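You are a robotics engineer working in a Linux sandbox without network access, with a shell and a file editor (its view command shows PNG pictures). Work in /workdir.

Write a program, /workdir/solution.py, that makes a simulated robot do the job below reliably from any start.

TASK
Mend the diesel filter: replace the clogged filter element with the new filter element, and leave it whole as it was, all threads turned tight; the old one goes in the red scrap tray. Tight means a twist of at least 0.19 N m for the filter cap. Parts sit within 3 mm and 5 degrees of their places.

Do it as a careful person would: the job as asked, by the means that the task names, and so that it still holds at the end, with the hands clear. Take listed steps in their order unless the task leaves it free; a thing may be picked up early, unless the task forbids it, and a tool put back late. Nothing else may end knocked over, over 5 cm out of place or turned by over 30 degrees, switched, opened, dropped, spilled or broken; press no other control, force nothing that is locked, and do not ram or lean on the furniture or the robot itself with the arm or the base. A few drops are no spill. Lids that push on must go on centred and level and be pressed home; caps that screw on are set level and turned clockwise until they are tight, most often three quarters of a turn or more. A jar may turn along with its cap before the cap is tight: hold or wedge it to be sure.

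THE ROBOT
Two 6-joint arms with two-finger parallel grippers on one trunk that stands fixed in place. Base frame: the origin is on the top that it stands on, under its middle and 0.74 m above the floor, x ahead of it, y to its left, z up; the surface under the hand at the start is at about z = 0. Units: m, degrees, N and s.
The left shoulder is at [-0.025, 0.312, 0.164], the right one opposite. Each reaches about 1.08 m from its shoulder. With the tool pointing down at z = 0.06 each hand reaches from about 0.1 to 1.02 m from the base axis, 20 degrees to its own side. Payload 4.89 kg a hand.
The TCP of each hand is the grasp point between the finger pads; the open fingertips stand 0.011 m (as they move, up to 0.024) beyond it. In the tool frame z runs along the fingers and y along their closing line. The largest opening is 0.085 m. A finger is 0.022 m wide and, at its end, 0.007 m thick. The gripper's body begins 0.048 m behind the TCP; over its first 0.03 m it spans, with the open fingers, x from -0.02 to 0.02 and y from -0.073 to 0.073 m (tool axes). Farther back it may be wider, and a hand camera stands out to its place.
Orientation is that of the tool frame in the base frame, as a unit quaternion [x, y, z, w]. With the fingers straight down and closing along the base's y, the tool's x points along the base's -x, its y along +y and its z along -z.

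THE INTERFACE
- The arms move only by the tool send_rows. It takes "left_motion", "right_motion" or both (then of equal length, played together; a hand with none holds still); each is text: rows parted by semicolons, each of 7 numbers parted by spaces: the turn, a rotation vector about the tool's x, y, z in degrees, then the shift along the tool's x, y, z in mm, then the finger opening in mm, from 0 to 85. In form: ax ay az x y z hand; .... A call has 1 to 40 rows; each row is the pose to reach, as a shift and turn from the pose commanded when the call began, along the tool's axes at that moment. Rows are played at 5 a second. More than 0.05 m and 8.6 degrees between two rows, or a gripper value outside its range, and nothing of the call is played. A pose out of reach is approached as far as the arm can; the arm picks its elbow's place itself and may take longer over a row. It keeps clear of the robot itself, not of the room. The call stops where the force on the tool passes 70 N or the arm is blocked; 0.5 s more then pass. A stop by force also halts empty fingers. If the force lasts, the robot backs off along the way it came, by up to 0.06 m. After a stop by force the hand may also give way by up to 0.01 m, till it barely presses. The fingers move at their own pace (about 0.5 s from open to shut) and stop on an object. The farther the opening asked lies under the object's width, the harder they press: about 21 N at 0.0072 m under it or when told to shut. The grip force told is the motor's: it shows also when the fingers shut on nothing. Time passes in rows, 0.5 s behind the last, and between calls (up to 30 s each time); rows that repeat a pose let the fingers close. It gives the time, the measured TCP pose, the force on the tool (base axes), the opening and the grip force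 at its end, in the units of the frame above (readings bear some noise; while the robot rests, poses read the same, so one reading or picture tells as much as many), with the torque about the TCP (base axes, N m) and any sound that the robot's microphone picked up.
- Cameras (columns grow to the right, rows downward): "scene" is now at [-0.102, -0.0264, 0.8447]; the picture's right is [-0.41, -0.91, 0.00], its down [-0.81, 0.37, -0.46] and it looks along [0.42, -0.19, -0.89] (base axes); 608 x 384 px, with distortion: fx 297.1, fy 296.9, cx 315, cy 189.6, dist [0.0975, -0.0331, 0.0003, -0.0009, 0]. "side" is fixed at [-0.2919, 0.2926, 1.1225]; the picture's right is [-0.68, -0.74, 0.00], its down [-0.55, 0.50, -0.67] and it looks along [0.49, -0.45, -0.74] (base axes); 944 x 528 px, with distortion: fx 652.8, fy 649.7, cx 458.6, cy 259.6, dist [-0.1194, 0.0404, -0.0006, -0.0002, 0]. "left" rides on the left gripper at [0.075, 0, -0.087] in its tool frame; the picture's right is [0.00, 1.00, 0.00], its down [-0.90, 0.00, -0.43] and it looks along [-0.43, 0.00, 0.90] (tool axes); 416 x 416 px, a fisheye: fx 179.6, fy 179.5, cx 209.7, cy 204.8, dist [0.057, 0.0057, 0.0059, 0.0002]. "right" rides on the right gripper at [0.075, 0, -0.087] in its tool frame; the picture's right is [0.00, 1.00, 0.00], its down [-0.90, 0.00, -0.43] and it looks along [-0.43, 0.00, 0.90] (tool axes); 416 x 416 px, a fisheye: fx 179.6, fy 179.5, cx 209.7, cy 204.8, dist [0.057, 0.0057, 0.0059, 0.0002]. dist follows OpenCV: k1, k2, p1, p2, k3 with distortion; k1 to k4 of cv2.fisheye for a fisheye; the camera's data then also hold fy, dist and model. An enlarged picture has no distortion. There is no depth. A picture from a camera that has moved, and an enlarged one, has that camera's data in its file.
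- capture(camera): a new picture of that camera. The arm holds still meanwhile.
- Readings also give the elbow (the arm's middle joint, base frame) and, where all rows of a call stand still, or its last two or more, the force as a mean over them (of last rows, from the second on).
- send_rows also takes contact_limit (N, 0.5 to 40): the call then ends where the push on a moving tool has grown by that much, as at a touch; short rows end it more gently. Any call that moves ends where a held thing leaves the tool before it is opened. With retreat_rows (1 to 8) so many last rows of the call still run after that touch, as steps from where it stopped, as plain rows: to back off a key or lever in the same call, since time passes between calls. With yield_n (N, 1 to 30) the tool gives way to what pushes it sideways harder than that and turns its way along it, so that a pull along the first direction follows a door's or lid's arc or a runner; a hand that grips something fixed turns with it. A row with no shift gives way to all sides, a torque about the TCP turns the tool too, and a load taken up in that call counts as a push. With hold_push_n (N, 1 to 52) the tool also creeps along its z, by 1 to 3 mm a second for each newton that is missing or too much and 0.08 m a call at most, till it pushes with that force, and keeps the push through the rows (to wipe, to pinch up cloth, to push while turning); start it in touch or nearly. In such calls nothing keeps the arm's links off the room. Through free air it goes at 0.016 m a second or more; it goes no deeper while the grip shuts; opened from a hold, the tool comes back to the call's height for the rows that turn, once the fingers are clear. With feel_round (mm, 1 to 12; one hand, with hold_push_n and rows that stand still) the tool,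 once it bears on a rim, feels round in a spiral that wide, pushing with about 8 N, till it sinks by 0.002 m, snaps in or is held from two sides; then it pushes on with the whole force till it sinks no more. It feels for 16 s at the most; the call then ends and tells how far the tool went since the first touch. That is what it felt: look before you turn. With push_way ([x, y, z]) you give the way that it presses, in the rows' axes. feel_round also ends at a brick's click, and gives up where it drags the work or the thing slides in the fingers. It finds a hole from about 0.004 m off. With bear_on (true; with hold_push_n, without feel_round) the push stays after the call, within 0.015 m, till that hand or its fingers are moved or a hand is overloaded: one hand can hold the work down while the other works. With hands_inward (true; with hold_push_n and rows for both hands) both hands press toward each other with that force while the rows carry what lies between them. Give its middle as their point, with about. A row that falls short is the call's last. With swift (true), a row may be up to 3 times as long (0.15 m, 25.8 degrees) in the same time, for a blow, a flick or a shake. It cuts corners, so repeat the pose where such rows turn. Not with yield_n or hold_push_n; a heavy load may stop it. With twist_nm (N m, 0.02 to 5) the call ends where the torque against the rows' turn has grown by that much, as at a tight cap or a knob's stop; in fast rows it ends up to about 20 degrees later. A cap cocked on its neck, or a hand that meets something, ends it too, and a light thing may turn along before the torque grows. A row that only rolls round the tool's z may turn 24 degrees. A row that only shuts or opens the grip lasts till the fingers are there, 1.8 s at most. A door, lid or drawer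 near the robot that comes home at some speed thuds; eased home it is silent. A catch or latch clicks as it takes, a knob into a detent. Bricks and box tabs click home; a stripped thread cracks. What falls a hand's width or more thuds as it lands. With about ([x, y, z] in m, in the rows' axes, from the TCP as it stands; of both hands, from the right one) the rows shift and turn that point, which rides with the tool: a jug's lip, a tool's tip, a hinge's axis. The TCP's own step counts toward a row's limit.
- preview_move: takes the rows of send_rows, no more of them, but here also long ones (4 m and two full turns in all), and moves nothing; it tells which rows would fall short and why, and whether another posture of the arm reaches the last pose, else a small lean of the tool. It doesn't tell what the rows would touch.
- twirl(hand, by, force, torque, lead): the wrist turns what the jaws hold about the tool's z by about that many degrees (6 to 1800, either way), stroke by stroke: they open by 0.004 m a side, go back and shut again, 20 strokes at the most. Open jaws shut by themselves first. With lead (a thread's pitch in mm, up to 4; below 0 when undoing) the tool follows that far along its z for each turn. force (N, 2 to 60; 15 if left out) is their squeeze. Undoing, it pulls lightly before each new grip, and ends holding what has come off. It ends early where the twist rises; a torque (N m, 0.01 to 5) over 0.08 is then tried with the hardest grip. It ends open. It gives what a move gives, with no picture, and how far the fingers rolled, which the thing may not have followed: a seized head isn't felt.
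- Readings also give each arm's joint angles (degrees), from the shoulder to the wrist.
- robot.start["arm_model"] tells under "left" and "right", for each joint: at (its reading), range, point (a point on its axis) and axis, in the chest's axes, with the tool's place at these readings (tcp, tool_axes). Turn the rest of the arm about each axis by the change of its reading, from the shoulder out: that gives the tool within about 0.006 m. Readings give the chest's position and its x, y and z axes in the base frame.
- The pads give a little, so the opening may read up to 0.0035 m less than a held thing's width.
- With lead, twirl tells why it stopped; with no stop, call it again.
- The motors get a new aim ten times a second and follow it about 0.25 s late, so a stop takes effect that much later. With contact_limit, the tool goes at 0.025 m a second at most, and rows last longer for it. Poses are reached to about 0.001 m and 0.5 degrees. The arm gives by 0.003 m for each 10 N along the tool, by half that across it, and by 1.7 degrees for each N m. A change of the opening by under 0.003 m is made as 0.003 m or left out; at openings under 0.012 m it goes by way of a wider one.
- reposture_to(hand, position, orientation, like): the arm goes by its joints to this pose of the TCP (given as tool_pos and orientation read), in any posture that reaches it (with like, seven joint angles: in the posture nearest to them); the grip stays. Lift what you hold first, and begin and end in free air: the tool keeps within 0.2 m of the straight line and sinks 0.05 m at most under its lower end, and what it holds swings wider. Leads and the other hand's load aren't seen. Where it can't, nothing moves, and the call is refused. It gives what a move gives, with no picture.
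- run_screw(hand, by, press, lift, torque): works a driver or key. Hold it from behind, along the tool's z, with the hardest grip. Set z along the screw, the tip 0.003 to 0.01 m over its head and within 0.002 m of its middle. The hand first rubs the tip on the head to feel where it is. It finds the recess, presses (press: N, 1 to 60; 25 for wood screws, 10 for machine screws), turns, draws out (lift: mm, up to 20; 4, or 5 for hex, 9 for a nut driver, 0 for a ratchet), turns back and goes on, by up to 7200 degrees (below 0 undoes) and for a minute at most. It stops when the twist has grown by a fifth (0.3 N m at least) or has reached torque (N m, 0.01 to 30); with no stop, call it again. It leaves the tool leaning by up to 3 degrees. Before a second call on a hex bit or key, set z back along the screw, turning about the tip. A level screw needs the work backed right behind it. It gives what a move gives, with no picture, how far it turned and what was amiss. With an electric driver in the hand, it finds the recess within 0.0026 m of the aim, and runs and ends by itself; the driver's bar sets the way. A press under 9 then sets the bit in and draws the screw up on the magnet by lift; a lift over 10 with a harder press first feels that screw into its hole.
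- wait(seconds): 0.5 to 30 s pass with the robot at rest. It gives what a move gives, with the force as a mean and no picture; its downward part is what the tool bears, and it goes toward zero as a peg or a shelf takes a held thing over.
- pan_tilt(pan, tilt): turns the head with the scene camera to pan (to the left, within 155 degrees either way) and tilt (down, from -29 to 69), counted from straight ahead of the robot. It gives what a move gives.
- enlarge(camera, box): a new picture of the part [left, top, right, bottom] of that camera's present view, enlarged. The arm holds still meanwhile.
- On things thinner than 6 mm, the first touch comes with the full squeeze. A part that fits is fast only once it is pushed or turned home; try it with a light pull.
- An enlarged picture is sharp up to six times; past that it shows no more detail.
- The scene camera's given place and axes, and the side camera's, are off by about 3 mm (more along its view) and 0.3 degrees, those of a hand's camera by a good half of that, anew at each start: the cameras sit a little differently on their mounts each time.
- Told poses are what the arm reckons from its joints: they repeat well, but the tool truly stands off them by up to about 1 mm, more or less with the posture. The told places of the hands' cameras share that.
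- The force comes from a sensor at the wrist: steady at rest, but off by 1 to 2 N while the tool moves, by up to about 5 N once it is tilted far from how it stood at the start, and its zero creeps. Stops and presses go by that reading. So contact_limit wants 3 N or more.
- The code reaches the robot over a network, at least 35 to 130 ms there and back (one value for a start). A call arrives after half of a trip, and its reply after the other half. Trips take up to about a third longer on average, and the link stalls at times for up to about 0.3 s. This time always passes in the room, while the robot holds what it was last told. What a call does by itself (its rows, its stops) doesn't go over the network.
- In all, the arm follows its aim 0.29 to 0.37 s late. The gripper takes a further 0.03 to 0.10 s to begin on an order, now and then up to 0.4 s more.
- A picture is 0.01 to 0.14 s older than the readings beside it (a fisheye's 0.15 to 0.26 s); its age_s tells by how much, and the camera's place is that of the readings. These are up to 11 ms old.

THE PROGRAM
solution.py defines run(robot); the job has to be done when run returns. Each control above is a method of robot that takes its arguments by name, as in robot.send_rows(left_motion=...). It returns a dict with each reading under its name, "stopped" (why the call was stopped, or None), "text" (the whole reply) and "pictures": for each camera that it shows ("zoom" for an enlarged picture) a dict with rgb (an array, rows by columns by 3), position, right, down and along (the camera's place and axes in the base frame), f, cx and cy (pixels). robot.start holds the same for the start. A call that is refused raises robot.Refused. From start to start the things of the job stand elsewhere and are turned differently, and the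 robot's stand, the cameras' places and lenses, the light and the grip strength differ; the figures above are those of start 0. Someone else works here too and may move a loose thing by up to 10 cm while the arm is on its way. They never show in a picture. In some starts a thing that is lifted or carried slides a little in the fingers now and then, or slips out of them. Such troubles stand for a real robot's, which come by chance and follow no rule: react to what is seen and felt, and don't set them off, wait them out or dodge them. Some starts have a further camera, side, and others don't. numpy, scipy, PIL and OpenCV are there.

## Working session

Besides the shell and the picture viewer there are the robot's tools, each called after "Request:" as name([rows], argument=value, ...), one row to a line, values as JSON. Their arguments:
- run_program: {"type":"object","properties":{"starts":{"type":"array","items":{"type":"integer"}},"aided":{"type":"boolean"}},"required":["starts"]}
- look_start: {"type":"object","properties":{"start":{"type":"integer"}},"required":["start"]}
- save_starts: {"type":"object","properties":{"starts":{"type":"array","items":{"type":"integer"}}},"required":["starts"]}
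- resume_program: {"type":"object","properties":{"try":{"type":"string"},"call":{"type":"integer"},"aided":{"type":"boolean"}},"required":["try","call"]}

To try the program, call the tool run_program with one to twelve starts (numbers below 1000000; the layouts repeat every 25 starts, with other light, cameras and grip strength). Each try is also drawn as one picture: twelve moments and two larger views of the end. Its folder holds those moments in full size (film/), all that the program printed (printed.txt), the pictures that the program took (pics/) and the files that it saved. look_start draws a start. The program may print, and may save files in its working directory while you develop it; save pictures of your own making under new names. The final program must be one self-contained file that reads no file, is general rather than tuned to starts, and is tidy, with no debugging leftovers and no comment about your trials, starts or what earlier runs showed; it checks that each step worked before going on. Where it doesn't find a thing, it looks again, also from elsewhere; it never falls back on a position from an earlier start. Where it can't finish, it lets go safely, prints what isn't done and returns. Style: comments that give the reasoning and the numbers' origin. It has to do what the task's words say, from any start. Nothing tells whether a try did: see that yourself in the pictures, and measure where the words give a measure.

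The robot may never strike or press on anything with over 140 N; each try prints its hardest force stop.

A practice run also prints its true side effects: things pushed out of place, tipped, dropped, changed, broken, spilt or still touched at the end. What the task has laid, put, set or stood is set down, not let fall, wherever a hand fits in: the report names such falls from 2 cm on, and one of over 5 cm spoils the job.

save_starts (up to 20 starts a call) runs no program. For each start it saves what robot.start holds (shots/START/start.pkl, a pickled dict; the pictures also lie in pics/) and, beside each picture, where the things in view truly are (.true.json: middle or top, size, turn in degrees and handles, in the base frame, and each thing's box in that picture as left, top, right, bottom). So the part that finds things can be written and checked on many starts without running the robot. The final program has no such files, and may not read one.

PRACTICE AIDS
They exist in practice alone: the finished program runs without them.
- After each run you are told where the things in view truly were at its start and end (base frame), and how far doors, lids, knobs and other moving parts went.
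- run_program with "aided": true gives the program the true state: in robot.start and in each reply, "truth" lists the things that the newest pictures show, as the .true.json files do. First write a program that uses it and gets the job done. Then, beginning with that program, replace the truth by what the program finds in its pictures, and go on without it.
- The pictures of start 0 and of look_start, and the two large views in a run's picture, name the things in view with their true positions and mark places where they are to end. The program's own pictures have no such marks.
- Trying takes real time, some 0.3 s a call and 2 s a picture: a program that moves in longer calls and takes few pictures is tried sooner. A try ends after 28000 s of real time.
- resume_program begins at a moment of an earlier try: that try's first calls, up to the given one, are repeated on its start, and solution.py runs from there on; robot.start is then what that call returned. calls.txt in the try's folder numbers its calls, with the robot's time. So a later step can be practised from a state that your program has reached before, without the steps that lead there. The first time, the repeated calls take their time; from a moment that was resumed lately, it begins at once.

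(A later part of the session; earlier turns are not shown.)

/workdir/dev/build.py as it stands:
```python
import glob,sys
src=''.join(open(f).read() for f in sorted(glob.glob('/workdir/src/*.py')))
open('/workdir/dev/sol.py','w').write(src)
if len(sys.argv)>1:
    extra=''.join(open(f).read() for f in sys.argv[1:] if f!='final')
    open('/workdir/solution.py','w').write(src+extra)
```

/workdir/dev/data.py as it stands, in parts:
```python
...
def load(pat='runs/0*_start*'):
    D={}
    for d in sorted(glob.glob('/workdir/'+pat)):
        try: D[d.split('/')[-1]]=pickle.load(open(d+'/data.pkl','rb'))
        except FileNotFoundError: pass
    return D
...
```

```bash
cd /workdir && grep -n "" runs/014_start32/log.txt | sed -n '/fit_new_element/,$p' | cut -c1-260 | tail -75
```

```text
73:68 fit_new_element/locate/hover/travel/go t 142.6 [0.2253, -0.009, 0.1335] yaw 87 lean 0.2 j7 139.3 F [-0.1, -0.1, -0.3] M 0.0 w 0.0851  
74:      SEARCH fit_new_element/locate/find | new element 0.66 [ 0.2219 -0.0029  0.0425] tilt 0.0 err [-0.1 -0.9 -0.5] true tilt 0 0.3s
75:      SEARCH fit_new_element/locate/find | new element 0.15 [ 0.2096 -0.0345  0.025 ] tilt 90.0 err [-12.4 -32.5 -18. ] true tilt 0 0.8s
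76:      EDGE fit_new_element/locate/measure | new element 0.87 [ 0.2213 -0.0027  0.0425] tilt 0.0 err [-0.7 -0.7 -0.5] true tilt 0 0.2s
77:71 fit_new_element/fit/reach_for/travel/go t 145.2 [0.2211, -0.0033, 0.1047] yaw 88 lean 0.2 j7 140.2 F [0.5, 0.2, -0.3] M 0.02 w 0.0851  
78:72 fit_new_element/fit/reach_for/feel/go t 147.3 [0.2216, -0.0024, 0.0808] yaw 88 lean 0.2 j7 140.1 F [0.1, 0.3, 0.4] M 0.02 w 0.0851  
79:73 fit_new_element/fit/reach_for/grip/grip t 149.0 [0.2216, -0.0023, 0.0811] yaw 88 lean 0.2 j7 139.7 F [-0.1, 0.5, 1.3] M 0.01 w 0.0497  
80:74 fit_new_element/fit/lift/rise/go t 151.7 [0.2212, -0.0029, 0.2127] yaw 88 lean 0.2 j7 139.7 F [0.3, -0.2, -1.1] M -0.01 w 0.0497  
81:      EDGE fit_new_element/fit/check_hold/measure | new element 0.87 [ 0.2215 -0.0025  0.1732] tilt 0.4 err [-0.5 -0.5 -0.8] true tilt 0 0.5s
82:76 fit_new_element/fit/put/travel/go t 154.5 [0.2097, -0.1822, 0.2114] yaw 86 lean -0.7 j7 150.1 F [0.0, 0.8, -0.7] M 0.0 w 0.0492  
83:      EDGE fit_new_element/fit/put/check_hold/measure | new element 0.87 [ 0.2095 -0.1806  0.1715] tilt 0.8 err [-0.5  0.4 -1.5] true tilt 1 0.6s
84:78 fit_new_element/fit/put/travel/go t 156.3 [0.2095, -0.182, 0.1986] yaw 86 lean 0.4 j7 150.0 F [-0.1, 0.3, -0.3] M 0.03 w 0.0492  
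85:79 fit_new_element/fit/put/feel/go t 159.4 [0.2092, -0.1816, 0.151] yaw 86 lean 0.4 j7 150.0 F [0.0, 0.0, -0.8] M 0.01 w 0.0492  
86:80 fit_new_element/fit/put/feel/go t 162.4 [0.2096, -0.1819, 0.1114] yaw 86 lean -0.2 j7 150.0 F [0.2, -0.1, 0.6] M 0.01 w 0.0492 stopped in row 12 (left hand): the force on the tool changed by as much as was asked; the commanded pose now l 
87:81 fit_new_element/fit/put/release/grip t 163.9 [0.2096, -0.1819, 0.1114] yaw 86 lean -0.2 j7 150.0 F [-0.1, 0.1, -0.2] M 0.02 w 0.0851  
88:82 fit_new_element/fit/put/rise/go t 165.6 [0.2096, -0.1819, 0.1647] yaw 86 lean -0.2 j7 150.0 F [0.4, -0.2, -0.7] M -0.01 w 0.0851  
89:83 fit_new_element/locate/hover/travel/go t 166.7 [0.2096, -0.182, 0.1647] yaw 86 lean -0.2 j7 150.0 F [0.2, 0.1, -0.2] M -0.02 w 0.0851  
90:      EDGE fit_new_element/locate/measure | new element 0.89 [ 0.2098 -0.1806  0.0708] tilt 0.0 err [-0.2  0.4 -2.2] true tilt 0 0.3s
91:85 screw_on_cap/locate/hover/travel/go t 169.9 [0.3598, 0.0903, 0.1162] yaw 90 lean 0.5 j7 119.6 F [0.3, -0.1, -0.2] M 0.03 w 0.0851  
92:      SEARCH screw_on_cap/locate/find | filter cap 0.96 [0.3615 0.0874 0.0335] tilt 0.0 err [ 0.5 -3.6 -0.5] true tilt 0 0.4s
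93:      SEARCH screw_on_cap/locate/find | filter cap 0.84 [0.3607 0.0904 0.0322] tilt 100.0 err [-0.3 -0.6 -1.8] true tilt 0 0.9s
94:      EDGE screw_on_cap/locate/measure | filter cap 0.84 [0.3604 0.0895 0.0335] tilt 0.0 err [-0.6 -1.5 -0.5] true tilt 0 0.3s
95:88 screw_on_cap/fit/reach_for/travel/go t 172.9 [0.3604, 0.0895, 0.087] yaw 90 lean -0.5 j7 120.2 F [0.5, 0.4, 0.2] M 0.03 w 0.0851  
96:89 screw_on_cap/fit/reach_for/feel/go t 176.4 [0.3607, 0.0895, 0.0378] yaw 90 lean 0.2 j7 119.9 F [0.2, -0.4, 0.3] M 0.02 w 0.0851  
97:90 screw_on_cap/fit/reach_for/grip/grip t 177.9 [0.3607, 0.0894, 0.0382] yaw 90 lean 0.3 j7 119.9 F [0.2, 0.2, 1.7] M 0.02 w 0.0612  
98:91 screw_on_cap/fit/lift/rise/go t 180.7 [0.361, 0.0894, 0.1689] yaw 90 lean 0.1 j7 119.9 F [0.1, 0.5, -1.5] M -0.01 w 0.0616  
99:      EDGE screw_on_cap/fit/check_hold/measure | filter cap 0.63 [0.3613 0.0808 0.1566] tilt 16.9 err [  0.3 -10.2  13.6] true tilt 3 1.4s
100:93 screw_on_cap/fit/set_aside/put/travel/go t 183.7 [0.3001, 0.0298, 0.1535] yaw 89 lean 0.6 j7 130.1 F [0.6, 0.7, -1.1] M 0.0 w 0.0616  
101:      EDGE screw_on_cap/fit/set_aside/put/check_hold/measure | filter cap 0.62 [0.3004 0.0218 0.1401] tilt 15.9 err [-0.6 -9.2 13.1] true tilt 2 1.7s
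102:95 screw_on_cap/fit/set_aside/put/travel/go t 186.8 [0.3001, 0.0297, 0.138] yaw 88 lean -0.0 j7 129.8 F [0.5, 0.3, -0.7] M 0.01 w 0.0616  
103:96 screw_on_cap/fit/set_aside/put/feel/go t 190.3 [0.3008, 0.0295, 0.0838] yaw 88 lean 0.4 j7 129.6 F [0.7, 0.0, -0.6] M 0.02 w 0.0616  
104:97 screw_on_cap/fit/set_aside/put/feel/go t 192.5 [0.3009, 0.0299, 0.0606] yaw 89 lean 0.1 j7 130.2 F [0.1, -0.4, 0.7] M 0.01 w 0.0616 stopped in row 8 (left hand): the force on the tool changed by as much as was asked; the commanded pose now li 
105:98 screw_on_cap/fit/set_aside/put/lift/rise/go t 195.0 [0.3005, 0.0306, 0.1692] yaw 89 lean 0.2 j7 129.9 F [0.3, 0.3, -0.9] M -0.01 w 0.0616  
106:99 screw_on_cap/fit/set_aside/survey/travel/go t 198.3 [0.3649, -0.068, 0.2734] yaw -8 lean -0.3 j7 36.7 F [0.0, 0.1, -1.4] M 0.0 w 0.0612  
107:100 screw_on_cap/fit/set_aside/survey/travel/go t 201.4 [0.4203, -0.1502, 0.3594] yaw -90 lean -0.2 j7 -43.9 F [-0.1, 0.7, -1.0] M 0.0 w 0.0612  
108:102 screw_on_cap/fit/set_aside/survey/travel/go t 204.0 [0.2006, 0.0005, 0.3301] yaw -150 lean -0.3 j7 -96.3 F [0.7, -0.1, -0.7] M 0.01 w 0.0605  
109:      SEARCH screw_on_cap/fit/set_aside/survey/find | scrap tray 0.40 [ 0.2987 -0.3649  0.0125] tilt 0.0 err [-6.3  3.1 -0.5] true tilt 0 2.4s
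110:104 screw_on_cap/fit/set_aside/survey/travel/go t 210.1 [0.3187, 0.0813, 0.3466] yaw -45 lean 0.1 j7 -10.7 F [0.2, 0.2, -0.7] M 0.01 w 0.0605  
111:105 screw_on_cap/fit/set_aside/survey/travel/go t 213.4 [0.4193, 0.1502, 0.3602] yaw 45 lean 0.1 j7 64.3 F [0.1, 0.3, -1.1] M -0.01 w 0.0605  
112:      SEARCH screw_on_cap/fit/set_aside/survey/find | scrap tray 0.82 [ 0.3031 -0.3693  0.0125] tilt 0.0 err [-1.9 -1.3 -0.5] true tilt 0 2.3s
113:107 screw_on_cap/fit/set_aside/put/travel/go t 218.5 [0.2405, 0.0289, 0.1529] yaw 43 lean 0.1 j7 90.3 F [0.6, 0.4, -0.9] M 0.0 w 0.0605  
114:      EDGE screw_on_cap/fit/set_aside/put/check_hold/measure | filter cap 0.67 [0.2348 0.0234 0.1389] tilt 15.4 err [-7.2 -6.6 12.9] true tilt 2 1.3s
115:109 screw_on_cap/fit/set_aside/put/travel/go t 220.9 [0.2404, 0.0297, 0.1382] yaw 43 lean 0.4 j7 89.6 F [0.1, -0.4, -0.7] M 0.02 w 0.0605  
116:110 screw_on_cap/fit/set_aside/put/feel/go t 224.4 [0.2403, 0.0295, 0.0838] yaw 43 lean 0.5 j7 89.5 F [0.6, 0.6, -0.5] M 0.01 w 0.0605  
117:111 screw_on_cap/fit/set_aside/put/feel/go t 226.6 [0.2401, 0.0297, 0.0607] yaw 43 lean -0.0 j7 89.9 F [0.2, 0.3, 0.4] M 0.01 w 0.0605 stopped in row 8 (left hand): the force on the tool changed by as much as was asked; the commanded pose now li 
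118:112 screw_on_cap/fit/set_aside/put/lift/rise/go t 229.2 [0.2402, 0.0296, 0.1693] yaw 43 lean 0.1 j7 89.8 F [0.3, -0.1, -1.7] M -0.01 w 0.0605  
119:PRINT Stopped: no free place for the filter cap. Not done: screwing the cap tight; taking the hand away.
120:113 let_go/set_aside/put/travel/go t 230.3 [0.2401, 0.0297, 0.1534] yaw 43 lean 0.5 j7 90.1 F [0.5, 0.4, -0.7] M 0.01 w 0.0605  
121:      EDGE let_go/set_aside/put/check_hold/measure | filter cap 0.67 [0.234  0.0236 0.1394] tilt 14.2 err [-7.  -7.4 12.4] true tilt 0 1.2s
122:115 let_go/set_aside/put/travel/go t 232.7 [0.2402, 0.0296, 0.1381] yaw 43 lean 0.5 j7 89.5 F [0.1, 0.2, -0.7] M 0.01 w 0.0605  
123:116 let_go/set_aside/put/feel/go t 236.2 [0.2402, 0.0298, 0.084] yaw 43 lean 0.1 j7 89.7 F [0.0, 0.4, -0.1] M 0.02 w 0.0605  
124:117 let_go/set_aside/put/feel/go t 238.4 [0.2406, 0.0299, 0.0606] yaw 43 lean 0.4 j7 89.5 F [0.5, 0.2, 0.7] M 0.01 w 0.0605 stopped in row 8 (left hand): the force on the tool changed by as much as was asked; the commanded pose now li 
125:118 let_go/set_aside/put/lift/rise/go t 240.0 [0.2407, 0.0302, 0.1317] yaw 43 lean 0.5 j7 89.4 F [0.3, 0.1, -0.6] M -0.01 w 0.0471 stopped in row 6 (left hand): the held thing left the tool; the commanded pose is now the measured one 
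126:119 let_go/release/grip t 241.5 [0.2407, 0.0302, 0.1317] yaw 43 lean 0.6 j7 89.4 F [0.4, 0.4, -0.7] M -0.01 w 0.0851  
127:120 let_go/rise/go t 243.4 [0.2409, 0.0303, 0.1996] yaw 43 lean 0.6 j7 89.5 F [0.2, 0.5, -0.9] M 0.0 w 0.0851  
```

```bash
cd /workdir && grep -n "" runs/014_start30/log.txt | sed -n '/fit_new_element/,$p' | cut -c1-260 | head -40
```

```text
73:68 fit_new_element/locate/hover/travel/go t 143.3 [0.2509, -0.1586, 0.1354] yaw -14 lean -6.8 j7 47.0 F [-0.7, -0.5, 0.8] M 0.01 w 0.0851  
74:69 fit_new_element/locate/hover/travel/go t 147.4 [0.2496, -0.1585, 0.1354] yaw -140 lean -15.7 j7 -87.0 F [-0.6, 0.4, -0.1] M 0.01 w 0.0851  
75:70 fit_new_element/locate/hover/travel/go t 151.4 [0.0885, -0.0365, 0.134] yaw 161 lean -19.9 j7 -139.2 F [0.8, 0.1, 0.5] M 0.03 w 0.0851  
76:      SEARCH fit_new_element/locate/find | new element 0.87 [ 0.0886 -0.0322  0.0425] tilt 0.0 err [-0.4  0.8 -0.5] true tilt 0 0.4s
77:      SEARCH fit_new_element/locate/find | new element 0.28 [ 0.0293 -0.0006  0.025 ] tilt 90.0 err [-59.7  32.4 -18. ] true tilt 0 0.7s
78:      EDGE fit_new_element/locate/measure | new element 0.79 [ 0.0891 -0.0324  0.0425] tilt 0.0 err [ 0.1  0.6 -0.5] true tilt 0 0.2s
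79:73 fit_new_element/fit/reach_for/travel/go t 154.3 [0.0889, -0.032, 0.1055] yaw 151 lean -24.9 j7 -149.9 F [1.1, 0.0, 0.2] M 0.04 w 0.0851  
80:74 fit_new_element/fit/reach_for/feel/go t 156.6 [0.0896, -0.0324, 0.0809] yaw 151 lean -24.9 j7 -149.9 F [1.1, -0.3, 0.6] M 0.02 w 0.0851  
81:75 fit_new_element/fit/reach_for/grip/grip t 158.3 [0.0896, -0.0324, 0.0813] yaw 151 lean -24.8 j7 -150.0 F [1.1, 0.7, 2.1] M 0.05 w 0.0492  
82:76 fit_new_element/fit/lift/rise/go t 161.0 [0.0897, -0.0325, 0.2121] yaw 151 lean -24.9 j7 -150.0 F [1.4, 0.1, -0.7] M 0.05 w 0.0492  
83:      EDGE fit_new_element/fit/check_hold/measure | new element 0.79 [ 0.0864 -0.0305  0.1722] tilt 0.5 err [-2.6  1.5 -0.8] true tilt 0 0.7s
84:78 fit_new_element/fit/set_aside/put/travel/go t 165.8 [0.4215, -0.4195, 0.1943] yaw -128 lean -24.1 j7 -75.0 F [-0.5, 0.4, -1.4] M 0.03 w 0.0492  
85:      EDGE fit_new_element/fit/set_aside/put/check_hold/measure | new element 0.78 [ 0.4153 -0.4265  0.1581] tilt 19.9 err [-5.7 -7.5  2.1] true tilt 1 0.7s
86:80 fit_new_element/fit/set_aside/put/travel/go t 168.1 [0.4334, -0.4033, 0.1739] yaw -128 lean -43.8 j7 -79.2 F [-1.5, 0.5, -2.1] M 0.16 w 0.0492  
87:81 fit_new_element/fit/set_aside/put/feel/go t 171.6 [0.4332, -0.4036, 0.1189] yaw -128 lean -44.0 j7 -79.2 F [-1.5, 0.7, -2.0] M 0.18 w 0.0492  
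88:82 fit_new_element/fit/set_aside/put/feel/go t 174.6 [0.4338, -0.4036, 0.0842] yaw -128 lean -44.1 j7 -79.3 F [-2.0, 0.5, 0.0] M 0.2 w 0.0492 stopped in row 12 (left hand): the force on the tool changed by as much as was asked; the commanded pose now l 
89:83 fit_new_element/fit/set_aside/put/lift/rise/go t 177.3 [0.433, -0.4031, 0.2046] yaw -128 lean -43.8 j7 -79.2 F [-1.5, 0.7, -2.5] M 0.15 w 0.0492  
90:84 fit_new_element/fit/set_aside/survey/travel/go t 180.0 [0.4209, -0.1504, 0.3603] yaw -90 lean 0.1 j7 -44.3 F [0.1, -0.6, -0.1] M 0.01 w 0.0492  
91:86 fit_new_element/fit/set_aside/survey/travel/go t 182.7 [0.1995, -0.0009, 0.3296] yaw -150 lean 0.1 j7 -95.7 F [0.7, -0.7, -0.1] M 0.01 w 0.0488  
92:      SEARCH fit_new_element/fit/set_aside/survey/find | scrap tray 0.77 [ 0.207  -0.2806  0.0125] tilt 0.0 err [-2.   3.4 -0.5] true tilt 0 2.1s
93:      SEARCH fit_new_element/fit/set_aside/survey/find | filter cap 0.92 [0.389  0.1198 0.0335] tilt 0.0 err [-1.  -0.2 -0.5] true tilt 0 1.0s
94:Traceback (most recent call last):
95:  File "solution.py", line 1116, in run
96:    try: _run(s)
97:         ~~~~^^^
98:  File "solution.py", line 1071, in run
99:    job.complete(step)
100:    ~~~~~~~~~~~~^^^^^^
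101:  File "solution.py", line 1041, in complete
102:    if step():
103:       ~~~~^^
104:  File "solution.py", line 991, in fit_new_element
105:    self.fit(self.new)
106:    ~~~~~~~~^^^^^^^^^^
107:  File "solution.py", line 985, in fit
108:    self.set_aside()
109:    ~~~~~~~~~~~~~~^^
110:  File "solution.py", line 866, in set_aside
111:    self.survey(*[thing for thing in (self.tray, self.new, self.cap)
112:    ~~~~~~~~~~~^^^^^^^^^^^^^^^^^^^^^^^^^^^^^^^^^^^^^^^^^^^^^^^^^^^^^
```

```bash
cd /workdir && cat dev/world.py dev/data.py dev/tile.py dev/sheet.py; ls runs/014_start32 runs/014_start32/pics
```

```text
import sys,os; sys.path.insert(0,'/workdir/dev'); os.system('python3 /workdir/dev/build.py')
from sol import *; from data import *
import sol, time
np.set_printoptions(precision=4,suppress=True,linewidth=160)
def tool(r): return Pose(np.array(r['pos']),Rotation.from_quat(r['quat']).as_matrix())
def allrays(p):
    H,W=p['rgb'].shape[:2]; u=np.stack(np.meshgrid(np.arange(W),np.arange(H)),-1).astype(float)
    K=np.array([[p['f'],0,p['cx']],[0,p.get('fy',p['f']),p['cy']],[0,0,1]])
    q=(cv2.fisheye.undistortPoints(u.reshape(1,-1,2),K,np.array(p['dist'])) if p.get('model')=='fisheye' else cv2.undistortPoints(u.reshape(1,-1,2),K,np.zeros(4))).reshape(H,W,2)
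    q=np.clip(q,-50,50)
    return unit(q[...,:1]*p['right']+q[...,1:]*p['down']+p['along'])
def world(recs,i):
    """things with their true poses at record i"""
    T={}
    for r in recs[::-1]+recs[:i+1]:
        for t in r['truth']:
            if t['name']=='leaflet' and t['centre'][0]>0.8: continue
            T[t['name']]=t
    W=dict(cap=make_cap(),old=make_element('old',BLACK),new=make_element('new',YELLOW),housing=make_housing(),tray=make_tray(),leaflet=make_leaflet(),trunk=make_trunk())
    for k,n in dict(cap='filter cap',old='clogged filter element',new='new filter element').items():
        t=T[n]; W[k].pose=upright(at(t['centre'],t['centre'][2]-W[k].middle[2]-0.0002)); W[k].tilt=t['tilt']
    c=next(truth(r,'filter cap') for r in recs if truth(r,'filter cap'))
    W['housing'].pose=upright(at(c['centre'],0))
    t=T['red scrap tray']; W['tray'].pose=upright(at(t['top'],0),t['yaw'])
    t=T['leaflet']; W['leaflet'].pose=upright(at(t['centre'],0),t['yaw']+90)@Pose(np.array([-0.0965,0,0]),turn(Y,28))
    W['grip']=make_gripper(tool(recs[i]),recs[i]['width'])
    return W
def outline(view,sc=1.4):
    d,c=view.backdrop(allrays(view.picture),None)
    lab=np.where(np.isfinite(d),d,2)
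    e=(np.abs(np.diff(lab,axis=0,append=0))>0.01)|(np.abs(np.diff(lab,axis=1,append=0))>0.01)|(np.diff(c,axis=0,append=0)!=0)|(np.diff(c,axis=1,append=0)!=0)
    im=(255*(view.picture['rgb'][...,::-1]/255.)**0.75).astype(np.uint8); im=cv2.resize(im,None,fx=sc,fy=sc,interpolation=cv2.INTER_CUBIC)
    v,u=np.nonzero(e[:-1,:-1]); im[((v+1)*sc).astype(int),((u+1)*sc).astype(int)]=(255,0,255)
    return im
def sheet(ims,cols,f='a'):
    while len(ims)%cols: ims.append(ims[0]*0)
    cv2.imwrite(f'/workdir/view/{f}.png',np.vstack([np.hstack(ims[i:i+cols]) for i in range(0,len(ims),cols)]))
PAL=np.array([(0,140,0),(90,0,60),(0,220,255),(0,0,255),(190,190,190),(0,0,0)],float)
def classes(view,sc=1.4):
    return cv2.resize(np.clip(view.colours@PAL[:view.colours.shape[2]],0,255).astype(np.uint8),None,fx=sc,fy=sc)
def drawrims(view,thing,pose,sc=1.4):
    im=(255*(view.picture['rgb'][...,::-1]/255.)**0.6).astype(np.uint8); im=cv2.resize(im,None,fx=sc,fy=sc,interpolation=cv2.INTER_CUBIC)
    for q in Rims(view,thing,pose,2).drawn(pose)[0]: cv2.circle(im,(int((q[0]+.5)*sc),int((q[1]+.5)*sc)),1,(0,0,255),-1)
    return im
import glob,pickle,numpy as np
def load(pat='runs/0*_start*'):
    D={}
    for d in sorted(glob.glob('/workdir/'+pat)):
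        try: D[d.split('/')[-1]]=pickle.load(open(d+'/data.pkl','rb'))
        except FileNotFoundError: pass
    return D
def truth(r,name):
    for t in r['truth']:
        if t['name']==name and not (name=='leaflet' and t['centre'][0]>0.8): return t
import sys, cv2, numpy as np
out=sys.argv[1]; cols=int(sys.argv[2]); sc=float(sys.argv[3]); fs=sys.argv[4:]
ims=[]
for f in fs:
    im=cv2.imread(f); im=cv2.resize(im,None,fx=sc,fy=sc,interpolation=cv2.INTER_AREA if sc<1 else cv2.INTER_CUBIC)
    cv2.putText(im,'/'.join(f.split('/')[-3::2])[-28:],(3,14),0,0.45,(0,255,255),1); ims.append(im)
H=max(i.shape[0] for i in ims);W=max(i.shape[1] for i in ims)
rows=(len(ims)+cols-1)//cols
M=np.zeros((H*rows,W*cols,3),np.uint8)
for k,i in enumerate(ims): M[k//cols*H:k//cols*H+i.shape[0],k%cols*W:k%cols*W+i.shape[1]]=i
cv2.imwrite(out,M)
import sys; sys.path.insert(0,'dev')
from data import *; import cv2
D=load()
k=sys.argv[1]
recs=D[k]
ims=[]
for r in recs:
    im=r['pic']['rgb'][...,::-1].copy(); im=cv2.resize(im,(250,250),interpolation=cv2.INTER_AREA); cv2.putText(im,r['tag'][:22],(3,14),0,0.45,(0,255,255),1); ims.append(im)
cols=7
while len(ims)%cols: ims.append(ims[0]*0)
cv2.imwrite('view/a.png',np.vstack([np.hstack(ims[i:i+cols]) for i in range(0,len(ims),cols)]))
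print({k:v for k,v in recs[0]['pic'].items() if k!='rgb'}); print(recs[0]['truth'])
runs/014_start32:
calls.txt
film
film.png
log.txt
pics
pics.pkl
printed.txt
solution.py

runs/014_start32/pics:
000_left.json
000_left.png
000_right.json
000_right.png
000_scene.json
000_scene.png
000_side.json
000_side.png
006_left.json
006_left.png
009_left.json
009_left.png
012_zoom.json
012_zoom.png
016_zoom.json
016_zoom.png
018_zoom.json
018_zoom.png
054_zoom.json
054_zoom.png
063_left.json
063_left.png
064_zoom.json
064_zoom.png
066_zoom.json
066_zoom.png
067_left.json
067_left.png
074_zoom.json
074_zoom.png
076_zoom.json
076_zoom.png
084_left.json
084_left.png
085_zoom.json
085_zoom.png
086_left.json
086_left.png
088_left.json
088_left.png
089_zoom.json
089_zoom.png
096_zoom.json
096_zoom.png
098_zoom.json
098_zoom.png
106_zoom.json
106_zoom.png
108_left.json
108_left.png
109_zoom.json
109_zoom.png
116_zoom.json
116_zoom.png
118_zoom.json
118_zoom.png
127_left.json
127_left.png
129_left.json
129_left.png
133_left.json
133_left.png
135_zoom.json
135_zoom.png
142_zoom.json
142_zoom.png
```

```bash
cd /workdir && cat > dev/ps.py <<'EOF'
import sys,pickle,cv2,numpy as np
# usage: ps.py run:pattern ...   shows pictures whose tag contains the pattern
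ims=[]
for a in sys.argv[1:]:
    run,pat=a.split(':')
    for r in pickle.load(open(f'/workdir/runs/{run}/pics.pkl','rb')):
        if (pat in r['tag']) or str(r['n']) in pat.split(','):
            im=(255*(r['pic']['rgb'][...,::-1]/255.)**0.7).astype(np.uint8); im=cv2.resize(im,(400,400),interpolation=cv2.INTER_AREA)
            cv2.putText(im,f"{run[4:]} {r['n']} "+r['tag'][-34:],(3,14),0,0.42,(0,255,255),1); ims.append(im)
cols=min(4,len(ims))
while len(ims)%cols: ims.append(ims[0]*0)
cv2.imwrite('/workdir/view/a.png',np.vstack([np.hstack(ims[i:i+cols]) for i in range(0,len(ims),cols)]))
EOF
python3 dev/ps.py 014_start32:check_hold 014_start30:fit/
```

```text
(no output)
```

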